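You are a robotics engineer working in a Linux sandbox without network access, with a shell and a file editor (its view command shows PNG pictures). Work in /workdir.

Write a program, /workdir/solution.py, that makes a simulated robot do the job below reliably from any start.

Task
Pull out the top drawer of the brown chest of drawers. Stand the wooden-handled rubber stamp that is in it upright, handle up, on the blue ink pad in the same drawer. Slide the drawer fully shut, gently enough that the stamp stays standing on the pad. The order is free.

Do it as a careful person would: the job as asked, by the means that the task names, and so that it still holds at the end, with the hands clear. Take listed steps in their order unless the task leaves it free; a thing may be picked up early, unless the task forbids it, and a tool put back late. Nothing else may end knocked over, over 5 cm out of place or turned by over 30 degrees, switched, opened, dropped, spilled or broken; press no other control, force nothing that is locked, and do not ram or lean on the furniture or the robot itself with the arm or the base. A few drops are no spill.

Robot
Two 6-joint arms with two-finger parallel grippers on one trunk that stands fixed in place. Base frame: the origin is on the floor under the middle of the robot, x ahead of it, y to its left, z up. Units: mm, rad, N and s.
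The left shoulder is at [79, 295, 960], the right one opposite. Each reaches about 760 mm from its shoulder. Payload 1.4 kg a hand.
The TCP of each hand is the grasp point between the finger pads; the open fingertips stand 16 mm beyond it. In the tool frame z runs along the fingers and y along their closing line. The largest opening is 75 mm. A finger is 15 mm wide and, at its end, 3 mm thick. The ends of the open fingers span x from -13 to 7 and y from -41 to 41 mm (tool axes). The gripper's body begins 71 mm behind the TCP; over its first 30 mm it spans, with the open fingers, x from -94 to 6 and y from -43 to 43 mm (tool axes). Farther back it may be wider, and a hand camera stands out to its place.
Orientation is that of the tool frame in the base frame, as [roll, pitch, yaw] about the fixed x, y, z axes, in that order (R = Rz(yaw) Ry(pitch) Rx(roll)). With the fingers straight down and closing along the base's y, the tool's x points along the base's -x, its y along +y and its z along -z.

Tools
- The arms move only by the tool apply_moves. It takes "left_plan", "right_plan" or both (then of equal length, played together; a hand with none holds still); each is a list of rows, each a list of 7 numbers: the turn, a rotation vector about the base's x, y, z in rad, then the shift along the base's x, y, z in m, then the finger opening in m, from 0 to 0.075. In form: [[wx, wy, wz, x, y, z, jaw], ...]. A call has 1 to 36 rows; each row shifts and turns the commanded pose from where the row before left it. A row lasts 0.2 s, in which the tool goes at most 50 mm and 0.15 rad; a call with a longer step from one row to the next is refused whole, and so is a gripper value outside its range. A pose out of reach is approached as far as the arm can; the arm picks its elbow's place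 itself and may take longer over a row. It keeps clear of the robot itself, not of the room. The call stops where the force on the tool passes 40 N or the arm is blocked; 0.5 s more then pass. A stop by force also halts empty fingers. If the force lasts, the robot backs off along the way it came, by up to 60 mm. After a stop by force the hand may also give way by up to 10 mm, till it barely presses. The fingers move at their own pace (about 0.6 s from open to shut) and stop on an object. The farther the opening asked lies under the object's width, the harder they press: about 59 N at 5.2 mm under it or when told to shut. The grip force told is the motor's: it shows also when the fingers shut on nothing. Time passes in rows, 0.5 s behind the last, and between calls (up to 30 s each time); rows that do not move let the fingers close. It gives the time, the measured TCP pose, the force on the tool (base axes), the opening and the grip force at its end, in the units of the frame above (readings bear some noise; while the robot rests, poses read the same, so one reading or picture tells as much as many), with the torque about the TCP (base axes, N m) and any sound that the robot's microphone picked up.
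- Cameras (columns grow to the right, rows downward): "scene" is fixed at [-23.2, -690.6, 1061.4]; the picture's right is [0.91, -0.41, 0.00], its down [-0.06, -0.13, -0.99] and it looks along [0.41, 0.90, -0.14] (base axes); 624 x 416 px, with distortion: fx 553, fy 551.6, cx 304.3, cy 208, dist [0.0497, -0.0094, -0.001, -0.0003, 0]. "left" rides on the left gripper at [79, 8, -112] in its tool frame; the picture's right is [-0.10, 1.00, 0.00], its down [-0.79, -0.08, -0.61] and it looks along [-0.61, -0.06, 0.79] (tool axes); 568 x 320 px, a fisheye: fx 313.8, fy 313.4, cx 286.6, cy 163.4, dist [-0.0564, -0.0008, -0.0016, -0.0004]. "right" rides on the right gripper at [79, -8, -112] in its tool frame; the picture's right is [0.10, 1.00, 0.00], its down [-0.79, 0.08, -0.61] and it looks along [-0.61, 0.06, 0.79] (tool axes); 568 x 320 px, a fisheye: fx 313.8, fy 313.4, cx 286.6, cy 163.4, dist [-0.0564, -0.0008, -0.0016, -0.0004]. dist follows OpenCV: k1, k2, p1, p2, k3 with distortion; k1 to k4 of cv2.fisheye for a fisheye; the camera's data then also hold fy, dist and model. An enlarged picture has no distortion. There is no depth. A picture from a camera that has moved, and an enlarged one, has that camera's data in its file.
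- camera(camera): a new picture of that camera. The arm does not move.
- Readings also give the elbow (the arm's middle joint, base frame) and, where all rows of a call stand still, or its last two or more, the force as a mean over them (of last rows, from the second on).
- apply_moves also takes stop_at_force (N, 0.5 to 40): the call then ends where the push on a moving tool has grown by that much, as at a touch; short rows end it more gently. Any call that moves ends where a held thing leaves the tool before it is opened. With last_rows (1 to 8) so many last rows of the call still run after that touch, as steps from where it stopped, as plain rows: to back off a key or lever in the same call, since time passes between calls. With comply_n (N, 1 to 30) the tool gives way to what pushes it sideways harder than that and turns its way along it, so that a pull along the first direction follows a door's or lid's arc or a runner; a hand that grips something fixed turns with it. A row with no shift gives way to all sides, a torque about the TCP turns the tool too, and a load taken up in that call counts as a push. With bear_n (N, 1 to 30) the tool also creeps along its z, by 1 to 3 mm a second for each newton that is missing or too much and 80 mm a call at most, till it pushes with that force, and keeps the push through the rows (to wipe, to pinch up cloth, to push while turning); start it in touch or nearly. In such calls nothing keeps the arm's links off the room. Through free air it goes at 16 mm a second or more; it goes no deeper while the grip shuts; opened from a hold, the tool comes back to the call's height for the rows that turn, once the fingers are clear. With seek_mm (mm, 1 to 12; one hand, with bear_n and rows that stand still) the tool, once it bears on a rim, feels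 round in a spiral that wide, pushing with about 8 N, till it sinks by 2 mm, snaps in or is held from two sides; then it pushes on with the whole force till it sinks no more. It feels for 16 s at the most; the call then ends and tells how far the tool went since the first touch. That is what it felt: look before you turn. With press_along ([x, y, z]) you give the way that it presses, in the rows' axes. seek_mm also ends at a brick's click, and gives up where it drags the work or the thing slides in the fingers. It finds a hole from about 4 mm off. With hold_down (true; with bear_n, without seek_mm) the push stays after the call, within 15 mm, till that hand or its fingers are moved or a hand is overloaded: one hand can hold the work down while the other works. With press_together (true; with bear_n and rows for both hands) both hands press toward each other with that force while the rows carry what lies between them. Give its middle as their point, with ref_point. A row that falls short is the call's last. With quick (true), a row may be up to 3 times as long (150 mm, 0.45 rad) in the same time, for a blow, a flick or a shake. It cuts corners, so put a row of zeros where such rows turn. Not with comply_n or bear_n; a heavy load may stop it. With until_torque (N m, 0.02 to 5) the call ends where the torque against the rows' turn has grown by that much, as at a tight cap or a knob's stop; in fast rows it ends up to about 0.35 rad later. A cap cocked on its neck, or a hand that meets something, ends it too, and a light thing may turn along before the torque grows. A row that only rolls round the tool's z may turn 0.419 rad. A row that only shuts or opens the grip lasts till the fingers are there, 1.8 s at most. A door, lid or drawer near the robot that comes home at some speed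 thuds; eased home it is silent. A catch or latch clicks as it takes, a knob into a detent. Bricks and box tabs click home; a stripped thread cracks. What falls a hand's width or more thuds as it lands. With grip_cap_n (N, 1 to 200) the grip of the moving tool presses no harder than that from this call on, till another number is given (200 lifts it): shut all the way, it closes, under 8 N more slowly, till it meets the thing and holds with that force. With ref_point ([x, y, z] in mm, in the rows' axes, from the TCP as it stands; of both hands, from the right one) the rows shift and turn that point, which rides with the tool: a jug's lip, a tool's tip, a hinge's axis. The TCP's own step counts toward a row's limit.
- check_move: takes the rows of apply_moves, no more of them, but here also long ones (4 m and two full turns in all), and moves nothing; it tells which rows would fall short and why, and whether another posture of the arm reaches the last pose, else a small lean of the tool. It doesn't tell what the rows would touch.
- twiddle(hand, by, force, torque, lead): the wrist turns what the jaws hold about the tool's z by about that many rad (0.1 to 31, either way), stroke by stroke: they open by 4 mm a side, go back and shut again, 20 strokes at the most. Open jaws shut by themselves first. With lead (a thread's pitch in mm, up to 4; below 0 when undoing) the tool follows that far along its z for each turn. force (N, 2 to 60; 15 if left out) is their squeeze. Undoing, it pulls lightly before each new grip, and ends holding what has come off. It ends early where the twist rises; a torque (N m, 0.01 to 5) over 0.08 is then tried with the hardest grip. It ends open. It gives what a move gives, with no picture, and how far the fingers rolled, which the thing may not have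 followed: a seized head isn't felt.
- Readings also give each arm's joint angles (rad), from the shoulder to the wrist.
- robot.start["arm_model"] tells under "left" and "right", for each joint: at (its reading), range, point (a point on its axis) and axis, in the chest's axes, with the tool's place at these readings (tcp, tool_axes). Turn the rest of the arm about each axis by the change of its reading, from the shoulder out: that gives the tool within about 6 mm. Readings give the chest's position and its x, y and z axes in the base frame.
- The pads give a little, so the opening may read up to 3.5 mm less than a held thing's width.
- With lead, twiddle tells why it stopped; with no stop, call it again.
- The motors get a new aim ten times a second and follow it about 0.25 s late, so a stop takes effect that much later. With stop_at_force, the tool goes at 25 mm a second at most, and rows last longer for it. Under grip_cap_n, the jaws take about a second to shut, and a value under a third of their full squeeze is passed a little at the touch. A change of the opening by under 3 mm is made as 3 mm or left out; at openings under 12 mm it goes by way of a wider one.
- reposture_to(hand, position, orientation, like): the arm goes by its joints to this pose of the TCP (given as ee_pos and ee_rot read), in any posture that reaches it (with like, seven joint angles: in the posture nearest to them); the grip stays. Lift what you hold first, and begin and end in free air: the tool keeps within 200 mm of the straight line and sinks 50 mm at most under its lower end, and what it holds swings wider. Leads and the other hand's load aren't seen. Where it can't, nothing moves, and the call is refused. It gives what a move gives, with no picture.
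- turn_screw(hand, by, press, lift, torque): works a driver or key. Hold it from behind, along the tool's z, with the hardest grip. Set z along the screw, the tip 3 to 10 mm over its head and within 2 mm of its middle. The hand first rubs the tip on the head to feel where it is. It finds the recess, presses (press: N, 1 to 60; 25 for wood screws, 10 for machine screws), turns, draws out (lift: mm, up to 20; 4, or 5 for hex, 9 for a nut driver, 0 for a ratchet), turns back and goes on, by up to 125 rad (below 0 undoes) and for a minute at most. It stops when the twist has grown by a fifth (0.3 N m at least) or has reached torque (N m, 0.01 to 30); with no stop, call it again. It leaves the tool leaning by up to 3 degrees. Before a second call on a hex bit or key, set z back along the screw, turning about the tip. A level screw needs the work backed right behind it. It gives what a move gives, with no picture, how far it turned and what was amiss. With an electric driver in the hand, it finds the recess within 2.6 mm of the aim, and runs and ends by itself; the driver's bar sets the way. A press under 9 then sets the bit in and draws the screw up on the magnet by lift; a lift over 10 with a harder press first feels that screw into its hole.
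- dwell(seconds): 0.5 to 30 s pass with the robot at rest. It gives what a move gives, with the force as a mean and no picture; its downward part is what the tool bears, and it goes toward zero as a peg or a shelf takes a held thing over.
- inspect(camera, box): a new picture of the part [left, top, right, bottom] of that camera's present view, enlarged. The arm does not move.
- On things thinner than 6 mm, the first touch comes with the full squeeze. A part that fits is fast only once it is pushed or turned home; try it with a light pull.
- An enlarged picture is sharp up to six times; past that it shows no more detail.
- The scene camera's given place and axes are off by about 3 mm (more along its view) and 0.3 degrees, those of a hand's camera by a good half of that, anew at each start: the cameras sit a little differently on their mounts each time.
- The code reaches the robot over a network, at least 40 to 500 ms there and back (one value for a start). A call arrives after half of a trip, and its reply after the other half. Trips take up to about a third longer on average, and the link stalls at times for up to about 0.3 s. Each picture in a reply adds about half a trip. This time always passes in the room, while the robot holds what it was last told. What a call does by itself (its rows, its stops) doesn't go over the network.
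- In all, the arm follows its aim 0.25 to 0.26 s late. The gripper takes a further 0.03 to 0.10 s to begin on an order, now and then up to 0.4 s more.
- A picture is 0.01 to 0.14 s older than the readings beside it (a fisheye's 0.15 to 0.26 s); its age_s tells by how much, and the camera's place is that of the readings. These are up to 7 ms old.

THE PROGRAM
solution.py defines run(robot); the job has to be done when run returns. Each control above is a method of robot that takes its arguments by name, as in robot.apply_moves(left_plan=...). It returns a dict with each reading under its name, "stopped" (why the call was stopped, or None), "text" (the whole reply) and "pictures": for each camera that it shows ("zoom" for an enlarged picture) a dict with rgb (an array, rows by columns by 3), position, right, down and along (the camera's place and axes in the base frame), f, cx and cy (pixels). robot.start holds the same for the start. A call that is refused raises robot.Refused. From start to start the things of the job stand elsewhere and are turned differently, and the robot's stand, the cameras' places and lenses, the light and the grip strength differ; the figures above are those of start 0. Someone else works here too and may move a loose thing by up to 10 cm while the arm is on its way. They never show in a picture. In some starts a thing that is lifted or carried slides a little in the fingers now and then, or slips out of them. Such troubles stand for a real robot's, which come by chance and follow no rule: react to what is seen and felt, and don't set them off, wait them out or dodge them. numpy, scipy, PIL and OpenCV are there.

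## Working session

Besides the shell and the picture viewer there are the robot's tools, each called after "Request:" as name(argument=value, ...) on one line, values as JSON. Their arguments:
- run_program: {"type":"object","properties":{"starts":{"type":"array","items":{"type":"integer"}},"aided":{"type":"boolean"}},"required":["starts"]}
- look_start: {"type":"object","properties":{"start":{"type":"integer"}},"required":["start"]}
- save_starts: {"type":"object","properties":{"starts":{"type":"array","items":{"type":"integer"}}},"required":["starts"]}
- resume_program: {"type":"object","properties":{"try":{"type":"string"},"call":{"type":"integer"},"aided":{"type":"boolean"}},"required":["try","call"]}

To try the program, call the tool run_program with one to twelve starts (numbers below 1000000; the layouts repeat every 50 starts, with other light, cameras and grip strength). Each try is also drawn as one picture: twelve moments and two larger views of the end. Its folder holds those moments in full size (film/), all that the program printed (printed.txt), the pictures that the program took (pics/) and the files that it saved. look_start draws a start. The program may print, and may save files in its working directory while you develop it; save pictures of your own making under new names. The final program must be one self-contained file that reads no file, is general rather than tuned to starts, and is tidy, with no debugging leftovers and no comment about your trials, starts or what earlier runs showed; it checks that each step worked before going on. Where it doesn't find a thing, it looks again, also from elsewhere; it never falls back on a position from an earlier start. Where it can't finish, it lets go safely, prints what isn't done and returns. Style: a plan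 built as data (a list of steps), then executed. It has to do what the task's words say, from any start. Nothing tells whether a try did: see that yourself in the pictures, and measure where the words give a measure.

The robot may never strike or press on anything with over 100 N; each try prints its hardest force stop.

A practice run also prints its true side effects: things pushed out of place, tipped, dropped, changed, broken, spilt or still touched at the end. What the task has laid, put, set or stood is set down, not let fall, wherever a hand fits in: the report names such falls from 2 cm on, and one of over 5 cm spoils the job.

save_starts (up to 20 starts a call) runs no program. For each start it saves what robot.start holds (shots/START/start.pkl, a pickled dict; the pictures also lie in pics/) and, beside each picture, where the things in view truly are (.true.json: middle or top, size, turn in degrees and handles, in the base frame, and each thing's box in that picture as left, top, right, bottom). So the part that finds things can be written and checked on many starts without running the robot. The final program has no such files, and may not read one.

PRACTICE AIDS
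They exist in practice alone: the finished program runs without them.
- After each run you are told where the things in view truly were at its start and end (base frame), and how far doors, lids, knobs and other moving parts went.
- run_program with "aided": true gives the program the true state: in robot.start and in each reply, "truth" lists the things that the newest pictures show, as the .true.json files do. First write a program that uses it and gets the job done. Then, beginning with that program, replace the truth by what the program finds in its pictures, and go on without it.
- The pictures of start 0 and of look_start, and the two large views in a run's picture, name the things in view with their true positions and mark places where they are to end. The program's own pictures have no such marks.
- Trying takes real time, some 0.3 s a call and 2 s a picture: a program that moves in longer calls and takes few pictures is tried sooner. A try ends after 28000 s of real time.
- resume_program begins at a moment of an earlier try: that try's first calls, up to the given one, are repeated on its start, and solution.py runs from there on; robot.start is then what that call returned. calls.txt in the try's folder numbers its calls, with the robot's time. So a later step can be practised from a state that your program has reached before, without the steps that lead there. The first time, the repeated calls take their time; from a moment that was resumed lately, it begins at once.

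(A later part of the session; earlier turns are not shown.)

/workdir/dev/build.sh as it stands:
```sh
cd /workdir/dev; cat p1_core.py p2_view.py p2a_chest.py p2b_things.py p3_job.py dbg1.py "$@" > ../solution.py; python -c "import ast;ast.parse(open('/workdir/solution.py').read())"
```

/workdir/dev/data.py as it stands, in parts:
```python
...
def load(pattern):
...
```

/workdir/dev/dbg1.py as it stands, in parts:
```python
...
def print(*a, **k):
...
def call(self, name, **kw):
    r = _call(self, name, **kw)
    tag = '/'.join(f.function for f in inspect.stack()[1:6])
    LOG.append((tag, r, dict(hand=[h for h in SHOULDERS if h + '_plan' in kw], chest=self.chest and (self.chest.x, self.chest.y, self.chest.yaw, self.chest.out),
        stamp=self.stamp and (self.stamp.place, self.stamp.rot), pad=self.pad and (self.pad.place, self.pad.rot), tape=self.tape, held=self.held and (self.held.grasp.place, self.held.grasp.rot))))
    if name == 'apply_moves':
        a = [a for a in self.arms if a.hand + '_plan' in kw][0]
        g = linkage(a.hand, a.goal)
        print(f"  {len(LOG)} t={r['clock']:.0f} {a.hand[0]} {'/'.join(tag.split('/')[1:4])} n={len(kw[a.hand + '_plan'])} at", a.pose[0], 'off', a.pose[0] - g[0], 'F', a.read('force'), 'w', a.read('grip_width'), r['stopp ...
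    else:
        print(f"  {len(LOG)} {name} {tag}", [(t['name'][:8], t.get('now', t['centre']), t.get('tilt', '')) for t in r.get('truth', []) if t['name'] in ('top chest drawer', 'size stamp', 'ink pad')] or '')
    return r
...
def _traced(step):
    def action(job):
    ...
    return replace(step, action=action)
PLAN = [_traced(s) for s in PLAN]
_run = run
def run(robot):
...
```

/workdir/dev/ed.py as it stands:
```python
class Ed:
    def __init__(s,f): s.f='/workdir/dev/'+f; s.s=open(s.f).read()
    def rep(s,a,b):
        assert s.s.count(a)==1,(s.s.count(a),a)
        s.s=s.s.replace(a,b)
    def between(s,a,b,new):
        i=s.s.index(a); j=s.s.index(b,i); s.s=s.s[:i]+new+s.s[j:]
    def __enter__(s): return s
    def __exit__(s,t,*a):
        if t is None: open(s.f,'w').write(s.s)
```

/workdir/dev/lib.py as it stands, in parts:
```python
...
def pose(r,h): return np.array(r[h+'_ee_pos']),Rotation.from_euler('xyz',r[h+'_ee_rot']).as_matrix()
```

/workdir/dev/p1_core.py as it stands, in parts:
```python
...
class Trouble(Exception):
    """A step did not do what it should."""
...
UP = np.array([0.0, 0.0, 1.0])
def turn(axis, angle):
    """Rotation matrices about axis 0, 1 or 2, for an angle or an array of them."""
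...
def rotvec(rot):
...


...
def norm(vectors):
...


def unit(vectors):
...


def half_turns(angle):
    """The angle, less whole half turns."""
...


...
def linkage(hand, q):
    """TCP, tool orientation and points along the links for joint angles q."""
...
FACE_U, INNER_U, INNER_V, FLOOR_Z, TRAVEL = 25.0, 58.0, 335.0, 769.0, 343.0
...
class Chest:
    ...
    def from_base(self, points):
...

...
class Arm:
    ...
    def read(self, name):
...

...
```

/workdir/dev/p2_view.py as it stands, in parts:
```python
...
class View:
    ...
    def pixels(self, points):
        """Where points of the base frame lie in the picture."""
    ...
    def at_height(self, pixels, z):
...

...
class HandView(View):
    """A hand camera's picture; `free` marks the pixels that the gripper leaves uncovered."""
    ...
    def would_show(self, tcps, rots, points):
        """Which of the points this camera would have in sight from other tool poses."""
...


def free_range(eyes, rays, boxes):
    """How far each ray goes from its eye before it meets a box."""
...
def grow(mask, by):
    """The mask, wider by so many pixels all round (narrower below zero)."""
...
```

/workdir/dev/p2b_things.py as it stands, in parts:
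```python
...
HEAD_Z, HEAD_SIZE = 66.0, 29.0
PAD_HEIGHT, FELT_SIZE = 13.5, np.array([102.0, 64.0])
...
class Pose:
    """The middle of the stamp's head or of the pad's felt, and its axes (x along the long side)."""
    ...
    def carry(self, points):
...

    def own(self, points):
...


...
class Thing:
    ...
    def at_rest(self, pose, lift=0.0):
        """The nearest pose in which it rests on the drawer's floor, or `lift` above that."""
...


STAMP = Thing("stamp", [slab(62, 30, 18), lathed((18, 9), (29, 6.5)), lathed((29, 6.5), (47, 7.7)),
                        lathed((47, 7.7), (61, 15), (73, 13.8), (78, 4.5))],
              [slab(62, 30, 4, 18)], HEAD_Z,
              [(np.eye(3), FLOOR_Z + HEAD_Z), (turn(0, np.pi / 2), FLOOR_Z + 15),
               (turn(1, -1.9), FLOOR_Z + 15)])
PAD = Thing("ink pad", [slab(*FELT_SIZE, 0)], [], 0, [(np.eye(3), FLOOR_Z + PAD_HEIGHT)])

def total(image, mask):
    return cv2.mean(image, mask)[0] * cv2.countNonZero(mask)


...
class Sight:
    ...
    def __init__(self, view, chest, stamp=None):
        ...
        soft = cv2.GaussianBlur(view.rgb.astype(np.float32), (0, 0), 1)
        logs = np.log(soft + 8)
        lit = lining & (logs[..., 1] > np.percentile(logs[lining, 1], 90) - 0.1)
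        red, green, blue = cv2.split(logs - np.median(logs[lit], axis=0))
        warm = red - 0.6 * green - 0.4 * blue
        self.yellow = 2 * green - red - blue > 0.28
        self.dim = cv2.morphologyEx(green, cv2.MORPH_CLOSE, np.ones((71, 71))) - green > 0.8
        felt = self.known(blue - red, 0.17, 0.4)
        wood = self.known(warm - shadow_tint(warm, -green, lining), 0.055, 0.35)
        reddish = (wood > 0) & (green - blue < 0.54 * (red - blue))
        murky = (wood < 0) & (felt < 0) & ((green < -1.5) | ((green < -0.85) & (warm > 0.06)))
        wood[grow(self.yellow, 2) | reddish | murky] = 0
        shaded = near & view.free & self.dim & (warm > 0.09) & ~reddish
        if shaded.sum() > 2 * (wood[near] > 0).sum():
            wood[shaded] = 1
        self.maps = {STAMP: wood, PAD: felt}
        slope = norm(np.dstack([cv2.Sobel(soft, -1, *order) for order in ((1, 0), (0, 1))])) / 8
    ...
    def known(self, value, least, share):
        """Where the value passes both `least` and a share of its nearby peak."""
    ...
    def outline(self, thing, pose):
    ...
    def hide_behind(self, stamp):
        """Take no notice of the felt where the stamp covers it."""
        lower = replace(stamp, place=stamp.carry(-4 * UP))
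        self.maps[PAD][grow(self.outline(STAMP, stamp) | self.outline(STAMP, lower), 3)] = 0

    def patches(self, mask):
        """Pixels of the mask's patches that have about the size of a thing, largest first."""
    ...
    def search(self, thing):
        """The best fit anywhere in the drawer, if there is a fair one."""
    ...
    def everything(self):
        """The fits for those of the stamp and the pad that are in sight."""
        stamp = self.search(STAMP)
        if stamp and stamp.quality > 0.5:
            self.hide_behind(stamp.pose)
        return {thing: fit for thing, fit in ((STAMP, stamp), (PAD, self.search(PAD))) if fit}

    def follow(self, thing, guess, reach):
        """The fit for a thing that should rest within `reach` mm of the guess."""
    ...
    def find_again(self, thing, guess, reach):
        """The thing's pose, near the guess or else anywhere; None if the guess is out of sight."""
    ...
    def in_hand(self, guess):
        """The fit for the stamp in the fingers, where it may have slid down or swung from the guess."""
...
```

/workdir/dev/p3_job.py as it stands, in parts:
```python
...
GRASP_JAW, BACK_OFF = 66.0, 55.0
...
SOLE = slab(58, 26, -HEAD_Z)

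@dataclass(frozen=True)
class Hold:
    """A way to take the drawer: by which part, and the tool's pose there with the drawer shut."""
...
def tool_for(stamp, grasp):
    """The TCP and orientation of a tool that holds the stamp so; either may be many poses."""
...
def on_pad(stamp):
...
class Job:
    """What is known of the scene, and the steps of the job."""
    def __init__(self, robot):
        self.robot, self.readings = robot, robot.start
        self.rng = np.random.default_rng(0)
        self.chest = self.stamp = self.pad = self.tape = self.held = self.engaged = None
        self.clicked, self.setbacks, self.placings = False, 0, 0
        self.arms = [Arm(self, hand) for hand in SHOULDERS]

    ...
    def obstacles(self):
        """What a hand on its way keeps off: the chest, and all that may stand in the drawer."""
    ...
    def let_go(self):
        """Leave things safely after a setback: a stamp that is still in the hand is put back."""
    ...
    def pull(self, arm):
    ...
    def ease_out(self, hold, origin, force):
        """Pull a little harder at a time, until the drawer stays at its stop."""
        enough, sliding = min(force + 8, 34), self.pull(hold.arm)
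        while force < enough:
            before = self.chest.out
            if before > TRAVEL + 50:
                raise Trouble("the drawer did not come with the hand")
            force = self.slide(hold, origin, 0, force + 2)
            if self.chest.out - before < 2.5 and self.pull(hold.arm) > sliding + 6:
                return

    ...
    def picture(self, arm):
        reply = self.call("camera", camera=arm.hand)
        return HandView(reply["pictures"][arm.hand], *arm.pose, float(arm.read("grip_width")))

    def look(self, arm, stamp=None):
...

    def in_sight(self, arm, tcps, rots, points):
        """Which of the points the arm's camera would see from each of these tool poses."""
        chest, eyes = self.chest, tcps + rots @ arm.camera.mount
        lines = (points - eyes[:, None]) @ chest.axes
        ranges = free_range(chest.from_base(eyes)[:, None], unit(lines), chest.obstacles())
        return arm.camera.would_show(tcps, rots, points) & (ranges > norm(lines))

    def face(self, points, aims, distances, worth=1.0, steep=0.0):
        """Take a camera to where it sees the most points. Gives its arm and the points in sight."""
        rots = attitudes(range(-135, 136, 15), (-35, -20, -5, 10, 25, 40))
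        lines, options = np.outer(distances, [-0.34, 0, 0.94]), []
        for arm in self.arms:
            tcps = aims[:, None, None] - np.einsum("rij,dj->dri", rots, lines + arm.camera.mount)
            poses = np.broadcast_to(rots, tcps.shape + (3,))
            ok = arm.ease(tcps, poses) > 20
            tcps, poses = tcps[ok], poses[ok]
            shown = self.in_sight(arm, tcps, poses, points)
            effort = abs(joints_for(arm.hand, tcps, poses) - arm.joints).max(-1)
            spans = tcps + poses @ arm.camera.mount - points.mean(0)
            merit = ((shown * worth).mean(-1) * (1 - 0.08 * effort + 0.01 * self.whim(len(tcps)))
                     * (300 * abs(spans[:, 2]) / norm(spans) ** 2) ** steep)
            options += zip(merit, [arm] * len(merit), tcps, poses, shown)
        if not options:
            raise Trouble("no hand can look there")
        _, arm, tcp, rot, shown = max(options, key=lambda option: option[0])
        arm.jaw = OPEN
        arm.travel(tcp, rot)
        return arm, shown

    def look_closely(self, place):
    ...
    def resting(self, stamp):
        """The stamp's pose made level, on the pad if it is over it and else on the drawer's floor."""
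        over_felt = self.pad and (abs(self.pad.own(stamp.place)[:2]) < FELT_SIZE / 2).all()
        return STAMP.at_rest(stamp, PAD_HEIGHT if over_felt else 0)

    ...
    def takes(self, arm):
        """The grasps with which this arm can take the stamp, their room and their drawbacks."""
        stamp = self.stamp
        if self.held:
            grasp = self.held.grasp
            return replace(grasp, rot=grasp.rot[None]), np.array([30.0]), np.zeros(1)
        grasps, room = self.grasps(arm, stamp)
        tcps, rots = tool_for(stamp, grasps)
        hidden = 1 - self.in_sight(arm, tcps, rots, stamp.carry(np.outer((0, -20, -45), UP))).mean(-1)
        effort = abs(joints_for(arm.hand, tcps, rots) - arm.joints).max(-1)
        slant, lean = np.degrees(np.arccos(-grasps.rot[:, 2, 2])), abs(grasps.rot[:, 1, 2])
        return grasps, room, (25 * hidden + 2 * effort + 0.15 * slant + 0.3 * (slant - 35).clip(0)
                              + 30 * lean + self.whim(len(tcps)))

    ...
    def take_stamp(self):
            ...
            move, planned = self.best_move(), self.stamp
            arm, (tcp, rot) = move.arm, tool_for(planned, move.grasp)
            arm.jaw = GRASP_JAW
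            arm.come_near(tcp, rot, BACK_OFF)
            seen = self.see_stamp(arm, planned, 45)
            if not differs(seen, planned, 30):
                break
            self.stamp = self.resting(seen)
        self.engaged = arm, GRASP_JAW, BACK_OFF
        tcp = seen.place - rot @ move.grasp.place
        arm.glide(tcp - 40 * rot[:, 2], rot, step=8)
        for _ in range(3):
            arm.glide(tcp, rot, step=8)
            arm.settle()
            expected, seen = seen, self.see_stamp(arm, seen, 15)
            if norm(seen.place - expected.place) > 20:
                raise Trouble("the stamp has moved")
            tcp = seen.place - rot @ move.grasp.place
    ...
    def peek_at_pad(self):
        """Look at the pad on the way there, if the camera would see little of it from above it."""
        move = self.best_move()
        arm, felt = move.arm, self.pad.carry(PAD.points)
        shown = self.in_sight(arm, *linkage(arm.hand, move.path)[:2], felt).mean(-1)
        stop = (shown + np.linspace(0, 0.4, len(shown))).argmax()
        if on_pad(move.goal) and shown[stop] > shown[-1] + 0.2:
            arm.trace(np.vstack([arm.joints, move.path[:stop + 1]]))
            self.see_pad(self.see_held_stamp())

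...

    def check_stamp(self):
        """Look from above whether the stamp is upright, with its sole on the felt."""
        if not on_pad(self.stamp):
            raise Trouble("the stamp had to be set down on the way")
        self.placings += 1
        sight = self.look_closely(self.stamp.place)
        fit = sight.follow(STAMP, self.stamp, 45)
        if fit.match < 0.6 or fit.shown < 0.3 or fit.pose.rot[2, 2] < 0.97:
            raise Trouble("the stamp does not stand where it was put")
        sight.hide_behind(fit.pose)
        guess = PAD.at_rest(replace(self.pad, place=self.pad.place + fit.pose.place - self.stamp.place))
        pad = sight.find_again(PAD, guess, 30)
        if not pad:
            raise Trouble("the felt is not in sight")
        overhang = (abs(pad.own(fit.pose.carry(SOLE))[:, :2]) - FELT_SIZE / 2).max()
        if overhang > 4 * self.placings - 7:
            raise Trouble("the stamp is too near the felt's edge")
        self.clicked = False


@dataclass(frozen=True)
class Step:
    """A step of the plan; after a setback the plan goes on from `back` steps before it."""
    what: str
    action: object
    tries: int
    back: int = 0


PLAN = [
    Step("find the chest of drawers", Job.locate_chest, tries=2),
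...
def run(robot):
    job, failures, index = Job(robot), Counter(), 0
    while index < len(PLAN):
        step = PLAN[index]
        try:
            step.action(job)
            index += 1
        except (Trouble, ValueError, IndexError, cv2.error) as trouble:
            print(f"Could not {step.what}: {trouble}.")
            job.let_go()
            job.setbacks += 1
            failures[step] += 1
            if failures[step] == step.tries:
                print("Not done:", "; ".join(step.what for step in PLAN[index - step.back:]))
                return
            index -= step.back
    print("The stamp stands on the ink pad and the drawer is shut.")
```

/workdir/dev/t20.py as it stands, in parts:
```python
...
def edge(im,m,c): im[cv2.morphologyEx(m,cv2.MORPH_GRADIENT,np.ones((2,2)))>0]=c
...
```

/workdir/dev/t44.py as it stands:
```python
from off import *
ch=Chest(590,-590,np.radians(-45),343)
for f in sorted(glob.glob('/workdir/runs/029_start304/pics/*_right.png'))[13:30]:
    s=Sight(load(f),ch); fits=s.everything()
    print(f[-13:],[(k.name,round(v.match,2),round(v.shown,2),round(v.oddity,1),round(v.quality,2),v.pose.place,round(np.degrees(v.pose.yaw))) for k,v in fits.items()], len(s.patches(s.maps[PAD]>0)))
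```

```bash
cd /workdir/dev && python - <<'E'
from ed import Ed
with Ed('p2b_things.py') as e:
    e.rep('''        wood = self.known(warm - shadow_tint''','''        felt[(felt < 0) & (green < -0.85) & (self.known(blue - red, 0.08, 0.4) > 0)] = 0
        wood = self.known(warm - shadow_tint''')
    e.rep('''        lower = replace(stamp, place=stamp.carry(-4 * UP))
        self.maps[PAD][grow(self.outline(STAMP, stamp) | self.outline(STAMP, lower), 3)] = 0
''','''        lower = replace(stamp, place=stamp.carry(-4 * UP))
        covered = grow(self.outline(STAMP, stamp) | self.outline(STAMP, lower), 3)
        self.maps[PAD][covered], self.view.free[covered] = 0, False
''')
    e.rep('''        return {thing: fit for thing, fit in ((STAMP, stamp), (PAD, self.search(PAD))) if fit}
''','''        pad = self.search(PAD)
        if stamp and pad and over_felt(stamp.pose, pad.pose):
            pad = replace(pad, shown=pad.shown + 0.3)
        return {thing: fit for thing, fit in ((STAMP, stamp), (PAD, pad)) if fit}
''')
    e.rep('''def total(image, mask):''','''def over_felt(stamp, pad):
    return (abs(pad.own(stamp.place)[:2]) < FELT_SIZE / 2).all()


def total(image, mask):''')
with Ed('p3_job.py') as e:
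    e.rep("if self.chest.out - before < 2.5 and self.pull(hold.arm) > sliding + 6:","if self.chest.out - before < 6 and self.pull(hold.arm) > sliding + 5:")
    e.rep('''        self.clicked, self.setbacks, self.placings = False, 0, 0
''','''        self.view, self.clicked, self.stands, self.setbacks, self.placings = None, False, False, 0, 0
''')
    e.rep('''        return HandView(reply["pictures"][arm.hand], *arm.pose, float(arm.read("grip_width")))
''','''        self.view = HandView(reply["pictures"][arm.hand], *arm.pose, float(arm.read("grip_width")))
        return self.view
''')
    e.between("    def in_sight(self","    def face(",'''    def in_sight(self, camera, tcps, rots, points):
        """Which of the points a hand's camera would see from each of these tool poses."""
        chest, eyes = self.chest, tcps + rots @ camera.mount
        lines = (points - eyes[:, None]) @ chest.axes
        ranges = free_range(chest.from_base(eyes)[:, None], unit(lines), chest.obstacles())
        return camera.would_show(tcps, rots, points) & (ranges > norm(lines))

''')
    e.rep("shown = self.in_sight(arm, tcps, poses, points)","shown = self.in_sight(arm.camera, tcps, poses, points)")
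    e.rep("        hidden = 1 - self.in_sight(arm, tcps, rots, stamp.carry(np.outer((0, -20, -45), UP))).mean(-1)",
          "        handle = stamp.carry(np.outer((0, -20, -45), UP))\n        hidden = 1 - self.in_sight(arm.camera, tcps, rots, handle).mean(-1)")
    e.rep('''        over_felt = self.pad and (abs(self.pad.own(stamp.place)[:2]) < FELT_SIZE / 2).all()
        return STAMP.at_rest(stamp, PAD_HEIGHT if over_felt else 0)''','''        return STAMP.at_rest(stamp, PAD_HEIGHT * over_felt(stamp, self.pad))''')
    e.rep("shown = self.in_sight(arm, *linkage(arm.hand, move.path)[:2], felt).mean(-1)","shown = self.in_sight(self.view, *linkage(arm.hand, move.path)[:2], felt).mean(-1)")
    e.rep("if on_pad(move.goal) and shown[stop] > shown[-1] + 0.2:","if on_pad(move.goal) and shown[-1] < min(shown[stop] - 0.2, 0.4):")
    e.rep("        self.engaged = arm, GRASP_JAW, BACK_OFF\n","        self.engaged, self.stands = (arm, GRASP_JAW, BACK_OFF), False\n")
    e.between("    def check_stamp(self):","@dataclass(frozen=True)\nclass Step",'''    def check_stamp(self):
        """Look from above whether the stamp stands upright on the pad."""
        if not on_pad(self.stamp):
            raise Trouble("the stamp had to be set down on the way")
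        sight = self.look_closely(self.stamp.place)
        view, fit = sight.view, sight.follow(STAMP, self.stamp, 45)
        if fit.match < 0.6 or fit.shown < 0.3 or fit.pose.rot[2, 2] < 0.97:
            raise Trouble("the stamp does not stand where it was put")
        sight.hide_behind(fit.pose)
        guess = replace(self.pad, place=self.pad.place + fit.pose.place - self.stamp.place)
        pad = sight.find_again(PAD, PAD.at_rest(guess), 30)
        if not pad:
            raise Trouble("the felt is not in sight")
        foot = view.at_height(view.pixels(fit.pose.carry(-HEAD_Z * UP)), pad.place[2])
        self.pad = PAD.at_rest(pad)
        self.stamp = self.resting(replace(fit.pose, place=foot + HEAD_Z * UP))
        if not on_pad(self.stamp):
            raise Trouble("the stamp stands beside the felt")
        self.stands, self.clicked = True, False

    def check_sole(self):
        """The sole is to keep off the pad's rim; each new placing is judged less strictly."""
        overhang = (abs(self.pad.own(self.stamp.carry(SOLE))[:, :2]) - FELT_SIZE / 2).max()
        self.placings += 1
        if overhang > 4 * self.placings - 7:
            raise Trouble("the stamp is too near the felt's edge")


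''')
    e.between("PLAN = [","    print(\"The stamp stands on the ink",'''STAMP_STEPS = [
    Step("find the stamp and the ink pad", Job.survey, tries=3),
    Step("pick up the stamp", Job.take_stamp, tries=5, back=1),
    Step("stand the stamp on the pad", Job.put_stamp, tries=4, back=2),
    Step("see that the stamp stands on the pad", Job.check_stamp, tries=5, back=3),
    Step("see that its sole is within the felt", Job.check_sole, tries=4, back=3),
]
PLAN = [
    Step("find the chest of drawers", Job.locate_chest, tries=2),
    Step("pull out the top drawer", Job.open_drawer, tries=4),
    *STAMP_STEPS,
    Step("slide the drawer shut", Job.shut_drawer, tries=4),
    Step("take the hands clear", Job.withdraw, tries=2),
]


def run(robot):
    job, failures, index = Job(robot), Counter(), 0
    while index < len(PLAN):
        step = PLAN[index]
        try:
            step.action(job)
            index += 1
        except (Trouble, ValueError, IndexError, cv2.error) as trouble:
            print(f"Could not {step.what}: {trouble}.")
            job.let_go()
            job.setbacks += 1
            failures[step] += 1
            if failures[step] < step.tries:
                index -= step.back
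            elif job.stands and step in STAMP_STEPS:
                print("The stamp is left as it stands, near the felt's edge.")
                index = PLAN.index(STAMP_STEPS[-1]) + 1
            else:
                print("Not done:", "; ".join(step.what for step in PLAN[index - step.back:]))
                return
''')
with Ed('dbg1.py') as e:
    e.rep("PLAN = [_traced(s) for s in PLAN]\n",'''PLAN = [_traced(s) for s in PLAN]; STAMP_STEPS = PLAN[2:7]
def _wrap(cls, name, show):
    f = getattr(cls, name)
    def g(self, *a, **k):
        r = f(self, *a, **k); show(self, r, *a); return r
    setattr(cls, name, g)
_q = lambda f: f'm{f.match:.2f} s{f.shown:.2f} o{f.oddity:.1f}'
_wrap(Job, 'best_hold', lambda j, r, *a: r[0] and print('hold', r[0].kind, r[0].arm.hand, j.chest.from_base(r[0].tcp), r[0].rot[:, 2], r[1]))
_wrap(Job, 'best_move', lambda j, m: print('move', m.arm.hand, 'pad' if on_pad(m.goal) else 'floor', 'z', tool_for(j.stamp, m.grasp)[1][:, 2], tool_for(m.goal, m.grasp)[1][:, 2], j.chest.from_base(m.goal.place), round(np.degrees(half_turns(m.goal.yaw - j.pad.yaw)))))
_wrap(Sight, 'follow', lambda s, f, thing, guess, reach: print('follow', thing.name, _q(f), f.pose.place - guess.place))
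_wrap(Sight, 'in_hand', lambda s, f, guess: print('held', _q(f), f.pose.place - guess.place, np.degrees(rotvec(f.pose.rot @ guess.rot.T) @ s.view.rot)))
_wrap(Sight, 'everything', lambda s, r: print('seen', {k.name: _q(f) for k, f in r.items()}))
_wrap(Job, 'peek_at_pad', lambda j, r: print('peeked'))
_cs = PLAN[6].action
def _sole(job):
    print('RESULT', job.pad.own(job.stamp.place)[:2], round((abs(job.pad.own(job.stamp.carry(SOLE))[:, :2]) - FELT_SIZE / 2).max(), 1)); _cs(job)
PLAN[6] = replace(PLAN[6], action=_sole); STAMP_STEPS = PLAN[2:7]
''')
    e.rep("tag = '/'.join(f.function for f in inspect.stack()[1:6])","tag = '/'.join([f.function for f in inspect.stack()[1:9] if f.function != 'g'][:5])")
E
sh build.sh; python t44.py | sed 's/np.float64//g;s/array//g' | head -8; python t45.py | head -2; python t46.py | tail -8; head -12 lib.py
```

```text
086_right.png [('stamp', (0.93), (0.92), (3.7), (0.84), ([ 721.1, -428.8,  845.3]), 149), ('ink pad', (0.77), (0.61), (0.3), (0.76), ([ 738.6, -437.8,  784.5]), 145)] 2
090_right.png [('stamp', (0.79), (0.99), (1.3), (0.75), ([ 667.6, -414.8,  807.7]), 145)] 1
092_right.png [('stamp', (0.94), (0.25), (3.0), (0.32), ([ 659.4, -441. ,  784.2]), -36)] 0
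095_right.png [('stamp', (0.88), (0.93), (2.0), (0.83), ([ 720.1, -420.5,  842.3]), 151), ('ink pad', (0.79), (0.61), (0.3), (0.78), ([ 746.7, -430. ,  777.8]), -32)] 1
097_right.png [('stamp', (0.9), (0.97), (1.3), (0.87), ([ 707.9, -420.2,  835.4]), 153), ('ink pad', (0.81), (0.65), (0.1), (0.81), ([ 718.1, -424.3,  781.1]), 144)] 2
099_right.png [('stamp', (0.92), (0.92), (3.2), (0.84), ([ 720. , -423.1,  847. ]), 150), ('ink pad', (0.87), (0.63), (0.9), (0.84), ([ 748.8, -436.6,  776.5]), -36)] 2
102_right.png [] 0
104_right.png [('stamp', (0.95), (0.97), (2.5), (0.89), ([ 721.6, -414.3,  845.7]), 151), ('ink pad', (0.73), (0.75), (0.4), (0.72), ([ 745.3, -423.8,  790.4]), -35)] 2
0.8678625568468924 0.5637121103289757 1.113161076293266 [ 4.2  8.  -4.2]
(np.float64(0.8485280151946819), np.float64(0.5716474028686812), np.float64(0.5779443416052741), array([ 3.3,  6.5, -3.7]))
027_177:153 0.91 0.53 elev 70 true [0.2  3.35] err 4.0 4.2
027_201:106 0.92 0.52 elev 46 true [-2.83 -0.77] err 0.4 0.3
027_217:79 0.96 0.83 elev 68 true [88.45  0.65] err -0.4 0.7
027_217:126 0.93 0.55 elev 82 true [-2.37  3.78] err -0.7 -0.1
027_223:80 0.58 1.0 elev 82 true [37.93 22.2 ] err 2.6 2.7
027_223:115 0.85 0.43 elev 50 true [ 1.99 -0.95] err -1.6 -2.0
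027_228:72 0.98 0.48 elev 76 true [-7.  2.] err 6.5 5.5
0.6649986843277507 2.464088873208773 1.083525297200142 1.9673650490354466
import pickle,sys,glob,json,time
src=''.join(open('/workdir/dev/'+f).read() for f in ('p1_core.py','p2_view.py','p2a_chest.py','p2b_things.py'))
exec(src)
from PIL import Image
np.set_printoptions(precision=2,suppress=True,linewidth=170)
def pose(r,h): return np.array(r[h+'_ee_pos']),Rotation.from_euler('xyz',r[h+'_ee_rot']).as_matrix()
```

```bash
cd /workdir/dev; sed -i 's/"""Take no notice of the felt where the stamp covers it."""/"""Count what the stamp covers as hidden."""/' p2b_things.py; cat > t47.py <<'E'
import sys
from data import *
import data,lib
new=Sight
g={}; exec(''.join(open('/workdir/dev/keep/'+f).read()+'\n\n' for f in ('p1_core.py','p2_view.py','p2a_chest.py','p2b_things.py')),g)
D=[d for d in load('02[245]_start*') if 'ink pad' in d['truth']][int(sys.argv[1])::2]
R=[]
for d in D:
    p=d['truth']['ink pad']; Rp=turn(2,np.radians(p['turn'] if 'turn' in p else p['yaw'])); c=np.r_[p['centre'][:2],FLOOR_Z+PAD_HEIGHT]+Rp@[0,-36,0]
    held=d['e']['held'] and Pose(*d['e']['stamp'])
    o=[]
    for S,P,Po in ((g['Sight'],g['PAD'],g['Pose']),(Sight,PAD,Pose)):
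        s=S(d['view'],d['chest'],held)
        if held:
            if S is Sight: s.hide_behind(hf)
            else: hf=s.in_hand(held).pose; s.hide_behind(hf); hf=Pose(hf.place,hf.rot)
        f=s.follow(P,Po(c,Rp),30); o.append((f.match,f.shown,f.pose.place-c))
    R.append((d['id'],d['tag'].split('/')[2],*o))
    a,b=o
    if max(a[1],b[1])>0.15 and (norm(a[2]-b[2])>4 or abs(a[0]-b[0])>0.1): print(d['id'],d['tag'].split('/')[2],np.array(a[:2]),a[2],np.array(b[:2]),b[2],flush=True)
R=[r for r in R if r[2][1]>.25]
for k in (2,3): print(len(R),np.percentile([r[k][0] for r in R],[1,5,20,50]),np.percentile([norm(r[k][2]) for r in R],[50,90,99]))
E
(timeout 560 python t47.py 0 > /tmp/a.txt 2>&1 & timeout 560 python t47.py 1 > /tmp/b.txt 2>&1; wait); cat /tmp/a.txt /tmp/b.txt
```

```text
024_59:49 survey [0.77 1.  ] [20.35 -8.28  8.17] [0.77 1.  ] [18.6  -4.14  6.8 ]
025_128:80 survey [0.2  0.94] [-2.75  0.67 17.22] [0.34 0.61] [-2.7   1.33 17.07]
025_128:121 survey [0.21 0.95] [-2.74  0.51 17.63] [0.36 0.63] [-2.65  1.41 17.36]
129 [0.06 0.47 0.59 0.93] [10.23 20.06 32.28]
129 [0.09 0.47 0.59 0.93] [10.27 19.99 32.35]
022_1:69 survey [0.56 1.  ] [-4.99 -4.46 -1.97] [0.61 1.  ] [ 1.46  2.   -5.62]
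022_27:89 survey [0.08 1.  ] [  8.91  -3.64 -12.9 ] [0.11 1.  ] [  4.06  -1.35 -14.31]
025_114:54 look_closely [0.91 0.81] [-7.55  6.5  14.36] [0.91 0.79] [-8.23 14.07  9.85]
025_125:66 survey [0.89 1.  ] [-14.98   2.08  -2.01] [0.93 1.  ] [ -5.41  -4.64 -12.3 ]
025_128:39 survey [0.2  0.85] [-10.05   1.68  17.13] [0.39 0.5 ] [-10.13   1.32  17.28]
025_128:192 look_closely [0.48 0.95] [-5.11  3.95  3.02] [0.49 0.95] [-8.19  7.02 -0.71]
025_129:67 see_held_stamp [0.93 0.34] [ 1.09 13.47 15.74] [0.93 0.34] [ 0.72 17.76 13.95]
125 [0.   0.2  0.57 0.92] [ 9.63 23.41 50.82]
125 [0.   0.25 0.57 0.92] [ 9.81 23.47 50.82]
```

```bash
cd /workdir/dev; sh build.sh; tail -5 ../solution.py
```

```text
        _run(robot)
    except Exception:
        print(traceback.format_exc())
    finally:
        pickle.dump(LOG, open('log.pkl', 'wb'))
```

Request:
run_program(starts=[304,354,404,317,367,373,377,378,353,375], aided=true)

```text
start 304: the program ran to its end; ended at 369 s after 183 calls; force stops 0; side effects: none; picture: runs/030_start304/film.png
truly, at the start (base frame, mm): top chest drawer middle [710.0, -710.0, 810.0], slid to 0.0 (shut 0.0, open 343.0)
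truly, at the end (base frame, mm): top chest drawer middle [468.0, -468.0, 810.0], slid to 343.0 (shut 0.0, open 343.0); size stamp middle [488.0, -440.0, 808.0], turned -109.0 degrees; ink pad middle [723.0, -459.0, 777.0], turned 140.0 degrees
truly, parts that move: top chest drawer slides from 0 (shut) to 343 (open) mm: 0 at the start, 0 to 343 on the way, 343 at the end; heel strap turns from 0 (shut) to 150 (open) degrees: 0 at the start, 0 to 0 on the way, 0 at the end; heel strap turns from 0 (shut) to 150 (open) degrees: 0 at the start, 0 to 0 on the way, 0 at the end; second chest drawer slides from 0 (shut) to 343 (open) mm: 0 at the start, 0 to 0 on the way, 0 at the end; kitchen scale tare button slides from 0 (shut) to 2 (open) mm: -0 at the start, -0 to -0 on the way, -0 at the end; heel strap turns from 0 (shut) to 150 (open) degrees: 0 at the start, 0 to 0 on the way, 0 at the end
Could not stand the stamp on the pad: the ink pad is not where it was.
Could not stand the stamp on the pad: the ink pad is not where it was.
Could not stand the stamp on the pad: the ink pad is not where it was.
Could not stand the stamp on the pad: the ink pad is not where it was.
Not done: find the stamp and the ink pad; pick up the stamp; stand the stamp on the pad; see that the stamp stands on the pad; see that its sole is within the felt; slide the drawer shut; take the hands clear

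start 354: the program ran to its end; ended at 338 s after 176 calls; force stops 0; side effects: none; picture: runs/030_start354/film.png
truly, at the start (base frame, mm): top chest drawer middle [710.0, -710.0, 810.0], slid to 0.0 (shut 0.0, open 343.0)
truly, at the end (base frame, mm): top chest drawer middle [468.0, -468.0, 810.0], slid to 343.0 (shut 0.0, open 343.0); size stamp middle [492.0, -441.0, 808.0], turned -117.0 degrees; ink pad middle [723.0, -459.0, 777.0], turned 140.0 degrees
truly, parts that move: top chest drawer slides from 0 (shut) to 343 (open) mm: 0 at the start, 0 to 343 on the way, 343 at the end; heel strap turns from 0 (shut) to 150 (open) degrees: 0 at the start, 0 to 0 on the way, 0 at the end; heel strap turns from 0 (shut) to 150 (open) degrees: 0 at the start, 0 to 0 on the way, 0 at the end; second chest drawer slides from 0 (shut) to 343 (open) mm: 0 at the start, 0 to 0 on the way, 0 at the end; heel strap turns from 0 (shut) to 150 (open) degrees: 0 at the start, 0 to 0 on the way, 0 at the end; kitchen scale tare button slides from 0 (shut) to 2 (open) mm: -0 at the start, -0 to -0 on the way, -0 at the end
Could not stand the stamp on the pad: the ink pad is not where it was.
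Could not stand the stamp on the pad: the ink pad is not where it was.
Could not stand the stamp on the pad: the ink pad is not where it was.
Could not stand the stamp on the pad: the ink pad is not where it was.
Not done: find the stamp and the ink pad; pick up the stamp; stand the stamp on the pad; see that the stamp stands on the pad; see that its sole is within the felt; slide the drawer shut; take the hands clear

start 404: the program ran to its end; ended at 364 s after 176 calls; force stops 0; side effects: none; picture: runs/030_start404/film.png
truly, at the start (base frame, mm): top chest drawer middle [710.0, -710.0, 810.0], slid to 0.0 (shut 0.0, open 343.0); marker pen middle [467.0, -849.0, 959.0], turned -125.0 degrees
truly, at the end (base frame, mm): top chest drawer middle [468.0, -468.0, 810.0], slid to 343.0 (shut 0.0, open 343.0); size stamp middle [494.0, -439.0, 808.0], turned -114.0 degrees; ink pad middle [723.0, -459.0, 777.0], turned 140.0 degrees
truly, parts that move: top chest drawer slides from 0 (shut) to 343 (open) mm: 0 at the start, 0 to 343 on the way, 343 at the end; heel strap turns from 0 (shut) to 150 (open) degrees: 0 at the start, 0 to 0 on the way, 0 at the end; heel strap turns from 0 (shut) to 150 (open) degrees: 0 at the start, 0 to 0 on the way, 0 at the end; second chest drawer slides from 0 (shut) to 343 (open) mm: 0 at the start, 0 to 0 on the way, 0 at the end; heel strap turns from 0 (shut) to 150 (open) degrees: 0 at the start, 0 to 0 on the way, 0 at the end; kitchen scale tare button slides from 0 (shut) to 2 (open) mm: -0 at the start, -0 to -0 on the way, -0 at the end
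Could not stand the stamp on the pad: the ink pad is not where it was.
Could not stand the stamp on the pad: the ink pad is not where it was.
Could not stand the stamp on the pad: the ink pad is not where it was.
Could not stand the stamp on the pad: the ink pad is not where it was.
Not done: find the stamp and the ink pad; pick up the stamp; stand the stamp on the pad; see that the stamp stands on the pad; see that its sole is within the felt; slide the drawer shut; take the hands clear

start 317: the program ran to its end; ended at 250 s after 102 calls; force stops 0; side effects: none; picture: runs/030_start317/film.png
truly, at the start (base frame, mm): top chest drawer middle [805.0, 100.0, 810.0], slid to 0.0 (shut 0.0, open 343.0); heel strap middle [700.0, 290.0, 1015.0], turned to 0.0 degrees (shut 0.0, open 150.0); heel strap middle [700.0, 380.0, 1015.0], turned to 0.0 degrees (shut 0.0, open 150.0)
truly, at the end (base frame, mm): top chest drawer middle [805.0, 100.0, 810.0], slid to -0.0 (shut 0.0, open 343.0); size stamp middle [899.0, 293.0, 822.0], turned -175.0 degrees; ink pad middle [910.0, 257.0, 777.0], turned -154.0 degrees
truly, parts that move: top chest drawer slides from 0 (shut) to 343 (open) mm: 0 at the start, 0 to 343 on the way, -0 at the end; heel strap turns from 0 (shut) to 150 (open) degrees: 0 at the start, 0 to 0 on the way, 0 at the end; heel strap turns from 0 (shut) to 150 (open) degrees: 0 at the start, 0 to 0 on the way, 0 at the end; second chest drawer slides from 0 (shut) to 343 (open) mm: 0 at the start, 0 to 0 on the way, 0 at the end; heel strap turns from 0 (shut) to 150 (open) degrees: 0 at the start, 0 to 0 on the way, 0 at the end
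RESULT [6.3 1.7] -8.1
The stamp stands on the ink pad and the drawer is shut.

start 367: the program ran to its end; ended at 329 s after 135 calls; force stops 0; side effects: none; picture: runs/030_start367/film.png
truly, at the start (base frame, mm): top chest drawer middle [805.0, 100.0, 810.0], slid to 0.0 (shut 0.0, open 343.0); heel strap middle [700.0, 290.0, 1015.0], turned to 0.0 degrees (shut 0.0, open 150.0); heel strap middle [700.0, 380.0, 1015.0], turned to 0.0 degrees (shut 0.0, open 150.0); left finished sandal middle [751.0, 291.0, 991.0], turned 0.0 degrees; right finished sandal middle [751.0, 379.0, 991.0], turned 0.0 degrees
truly, at the end (base frame, mm): top chest drawer middle [805.0, 100.0, 810.0], slid to -0.0 (shut 0.0, open 343.0); size stamp middle [897.0, 288.0, 822.0], turned -158.0 degrees; ink pad middle [910.0, 257.0, 777.0], turned -154.0 degrees
truly, parts that move: top chest drawer slides from 0 (shut) to 343 (open) mm: 0 at the start, 0 to 343 on the way, -0 at the end; heel strap turns from 0 (shut) to 150 (open) degrees: 0 at the start, 0 to 0 on the way, 0 at the end; heel strap turns from 0 (shut) to 150 (open) degrees: 0 at the start, 0 to 0 on the way, 0 at the end; second chest drawer slides from 0 (shut) to 343 (open) mm: 0 at the start, 0 to 0 on the way, 0 at the end; heel strap turns from 0 (shut) to 150 (open) degrees: 0 at the start, 0 to 0 on the way, 0 at the end
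Could not stand the stamp on the pad: the left arm was stopped (stopped in row 7 (left hand): the held thing left the tool; the commanded pose is now the measured one).
RESULT [3.3 0.1] -17.2
Could not slide the drawer shut: the right arm was stopped (right hand out of reach, approached as far as the arm can).
The stamp stands on the ink pad and the drawer is shut.

start 373: the program ran to its end; ended at 271 s after 109 calls; force stops 0; side effects: none; picture: runs/030_start373/film.png
truly, at the start (base frame, mm): top chest drawer middle [805.0, -100.0, 810.0], slid to 0.0 (shut 0.0, open 343.0); heel strap middle [700.0, 180.0, 1015.0], turned to 0.0 degrees (shut 0.0, open 150.0); heel strap middle [700.0, 90.0, 1015.0], turned to 0.0 degrees (shut 0.0, open 150.0); right finished sandal middle [751.0, 179.0, 991.0], turned 0.0 degrees; left finished sandal middle [751.0, 91.0, 991.0], turned 0.0 degrees
truly, at the end (base frame, mm): top chest drawer middle [805.0, -100.0, 810.0], slid to -0.0 (shut 0.0, open 343.0); size stamp middle [897.0, 105.0, 822.0], turned 161.0 degrees; ink pad middle [903.0, 134.0, 777.0], turned -20.0 degrees
truly, parts that move: top chest drawer slides from 0 (shut) to 343 (open) mm: 0 at the start, 0 to 343 on the way, -0 at the end; heel strap turns from 0 (shut) to 150 (open) degrees: 0 at the start, 0 to 0 on the way, 0 at the end; heel strap turns from 0 (shut) to 150 (open) degrees: 0 at the start, 0 to 0 on the way, 0 at the end; second chest drawer slides from 0 (shut) to 343 (open) mm: 0 at the start, 0 to 0 on the way, 0 at the end; kitchen scale tare button slides from 0 (shut) to 2 (open) mm: -0 at the start, -0 to -0 on the way, -0 at the end; heel strap turns from 0 (shut) to 150 (open) degrees: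 0 at the start, 0 to 0 on the way, 0 at the end
RESULT [-7.5 -5.6] -12.8
The stamp stands on the ink pad and the drawer is shut.

start 377: the program ran to its end; ended at 274 s after 115 calls; force stops 0; side effects: none; picture: runs/030_start377/film.png
truly, at the start (base frame, mm): top chest drawer middle [755.0, 0.0, 810.0], slid to 0.0 (shut 0.0, open 343.0); heel strap middle [650.0, 190.0, 1015.0], turned to 0.0 degrees (shut 0.0, open 150.0); heel strap middle [650.0, 280.0, 1015.0], turned to 0.0 degrees (shut 0.0, open 150.0); left finished sandal middle [701.0, 191.0, 991.0], turned 0.0 degrees; right finished sandal middle [701.0, 279.0, 991.0], turned 0.0 degrees
truly, at the end (base frame, mm): top chest drawer middle [755.0, 0.0, 810.0], slid to -0.0 (shut 0.0, open 343.0); size stamp middle [827.0, 190.0, 822.0], turned -151.0 degrees; ink pad middle [841.0, 154.0, 777.0], turned -152.0 degrees; heel strap middle [650.0, 280.0, 1015.0], turned to 0.0 degrees (shut 0.0, open 150.0); heel strap middle [650.0, 190.0, 1015.0], turned to 0.0 degrees (shut 0.0, open 150.0)
truly, parts that move: top chest drawer slides from 0 (shut) to 343 (open) mm: 0 at the start, 0 to 343 on the way, -0 at the end; heel strap turns from 0 (shut) to 150 (open) degrees: 0 at the start, 0 to 0 on the way, 0 at the end; heel strap turns from 0 (shut) to 150 (open) degrees: 0 at the start, 0 to 0 on the way, 0 at the end; second chest drawer slides from 0 (shut) to 343 (open) mm: 0 at the start, 0 to 0 on the way, 0 at the end; kitchen scale tare button slides from 0 (shut) to 2 (open) mm: -0 at the start, -0 to -0 on the way, -0 at the end; heel strap turns from 0 (shut) to 150 (open) degrees: 0 at the start, 0 to 0 on the way, 0 at the end
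RESULT [4.5 2.9] -16.1
The stamp stands on the ink pad and the drawer is shut.

start 378: the program ran to its end; ended at 262 s after 109 calls; force stops 0; side effects: none; picture: runs/030_start378/film.png
truly, at the start (base frame, mm): top chest drawer middle [755.0, -100.0, 810.0], slid to 0.0 (shut 0.0, open 343.0); heel strap middle [650.0, 180.0, 1015.0], turned to 0.0 degrees (shut 0.0, open 150.0); heel strap middle [650.0, 90.0, 1015.0], turned to 0.0 degrees (shut 0.0, open 150.0); right finished sandal middle [701.0, 179.0, 991.0], turned 0.0 degrees; left finished sandal middle [701.0, 91.0, 991.0], turned 0.0 degrees
truly, at the end (base frame, mm): top chest drawer middle [755.0, -100.0, 810.0], slid to -0.0 (shut 0.0, open 343.0); size stamp middle [684.0, 176.0, 822.0], turned -82.0 degrees; ink pad middle [725.0, 176.0, 777.0], turned -90.0 degrees; heel strap middle [650.0, 180.0, 1015.0], turned to 0.0 degrees (shut 0.0, open 150.0)
truly, parts that move: top chest drawer slides from 0 (shut) to 343 (open) mm: 0 at the start, 0 to 343 on the way, -0 at the end; heel strap turns from 0 (shut) to 150 (open) degrees: 0 at the start, 0 to 0 on the way, 0 at the end; heel strap turns from 0 (shut) to 150 (open) degrees: 0 at the start, 0 to 0 on the way, 0 at the end; heel strap turns from 0 (shut) to 150 (open) degrees: 0 at the start, 0 to 0 on the way, 0 at the end; second chest drawer slides from 0 (shut) to 343 (open) mm: 0 at the start, 0 to 0 on the way, 0 at the end; kitchen scale tare button slides from 0 (shut) to 2 (open) mm: -0 at the start, -0 to -0 on the way, -0 at the end
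RESULT [-4.1  1. ] -14.1
The stamp stands on the ink pad and the drawer is shut.

start 353: the program ran to its end; ended at 257 s after 117 calls; force stops 0; side effects: none; picture: runs/030_start353/film.png
truly, at the start (base frame, mm): top chest drawer middle [755.0, -50.0, 810.0], slid to 0.0 (shut 0.0, open 343.0); heel strap middle [650.0, 230.0, 1015.0], turned to 0.0 degrees (shut 0.0, open 150.0); heel strap middle [650.0, 140.0, 1015.0], turned to 0.0 degrees (shut 0.0, open 150.0); right finished sandal middle [701.0, 229.0, 991.0], turned 0.0 degrees; left finished sandal middle [701.0, 141.0, 991.0], turned 0.0 degrees; index card middle [720.0, -130.0, 951.0], turned -90.0 degrees; marker pen middle [680.0, -320.0, 959.0], turned -80.0 degrees
truly, at the end (base frame, mm): top chest drawer middle [755.0, -50.0, 810.0], slid to -0.0 (shut 0.0, open 343.0); size stamp middle [843.0, 140.0, 822.0], turned -12.0 degrees; ink pad middle [845.0, 178.0, 777.0], turned -11.0 degrees; heel strap middle [650.0, 230.0, 1015.0], turned to 0.0 degrees (shut 0.0, open 150.0)
truly, parts that move: top chest drawer slides from 0 (shut) to 343 (open) mm: 0 at the start, 0 to 343 on the way, -0 at the end; heel strap turns from 0 (shut) to 150 (open) degrees: 0 at the start, 0 to 0 on the way, 0 at the end; heel strap turns from 0 (shut) to 150 (open) degrees: 0 at the start, 0 to 0 on the way, 0 at the end; heel strap turns from 0 (shut) to 150 (open) degrees: 0 at the start, 0 to 0 on the way, 0 at the end; second chest drawer slides from 0 (shut) to 343 (open) mm: 0 at the start, 0 to 0 on the way, 0 at the end
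RESULT [ 5.2 -1.3] -16.6
The stamp stands on the ink pad and the drawer is shut.

start 375: the program ran to its end; ended at 272 s after 114 calls; force stops 0; side effects: none; picture: runs/030_start375/film.png
truly, at the start (base frame, mm): top chest drawer middle [705.0, 0.0, 810.0], slid to 0.0 (shut 0.0, open 343.0); heel strap middle [600.0, 190.0, 1015.0], turned to 0.0 degrees (shut 0.0, open 150.0); heel strap middle [600.0, 280.0, 1015.0], turned to 0.0 degrees (shut 0.0, open 150.0); left finished sandal middle [651.0, 191.0, 991.0], turned 0.0 degrees; right finished sandal middle [651.0, 279.0, 991.0], turned 0.0 degrees; index card middle [670.0, -80.0, 951.0], turned -90.0 degrees; marker pen middle [630.0, -270.0, 959.0], turned -80.0 degrees
truly, at the end (base frame, mm): top chest drawer middle [705.0, 0.0, 810.0], slid to -0.0 (shut 0.0, open 343.0); size stamp middle [825.0, 47.0, 822.0], turned -109.0 degrees; ink pad middle [790.0, 59.0, 777.0], turned 71.0 degrees; heel strap middle [600.0, 280.0, 1015.0], turned to 0.0 degrees (shut 0.0, open 150.0); heel strap middle [600.0, 190.0, 1015.0], turned to 0.0 degrees (shut 0.0, open 150.0); marker pen middle [630.0, -270.0, 959.0], turned -80.0 degrees; right finished sandal middle [651.0, 279.0, 991.0], turned 0.0 degrees
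truly, parts that move: top chest drawer slides from 0 (shut) to 343 (open) mm: 0 at the start, 0 to 343 on the way, -0 at the end; heel strap turns from 0 (shut) to 150 (open) degrees: 0 at the start, 0 to 0 on the way, 0 at the end; heel strap turns from 0 (shut) to 150 (open) degrees: 0 at the start, 0 to 0 on the way, 0 at the end; second chest drawer slides from 0 (shut) to 343 (open) mm: 0 at the start, 0 to 0 on the way, 0 at the end; kitchen scale tare button slides from 0 (shut) to 2 (open) mm: -0 at the start, -0 to -0 on the way, -0 at the end
RESULT [ 1.4 -0.6] -18.0
The stamp stands on the ink pad and the drawer is shut.
```

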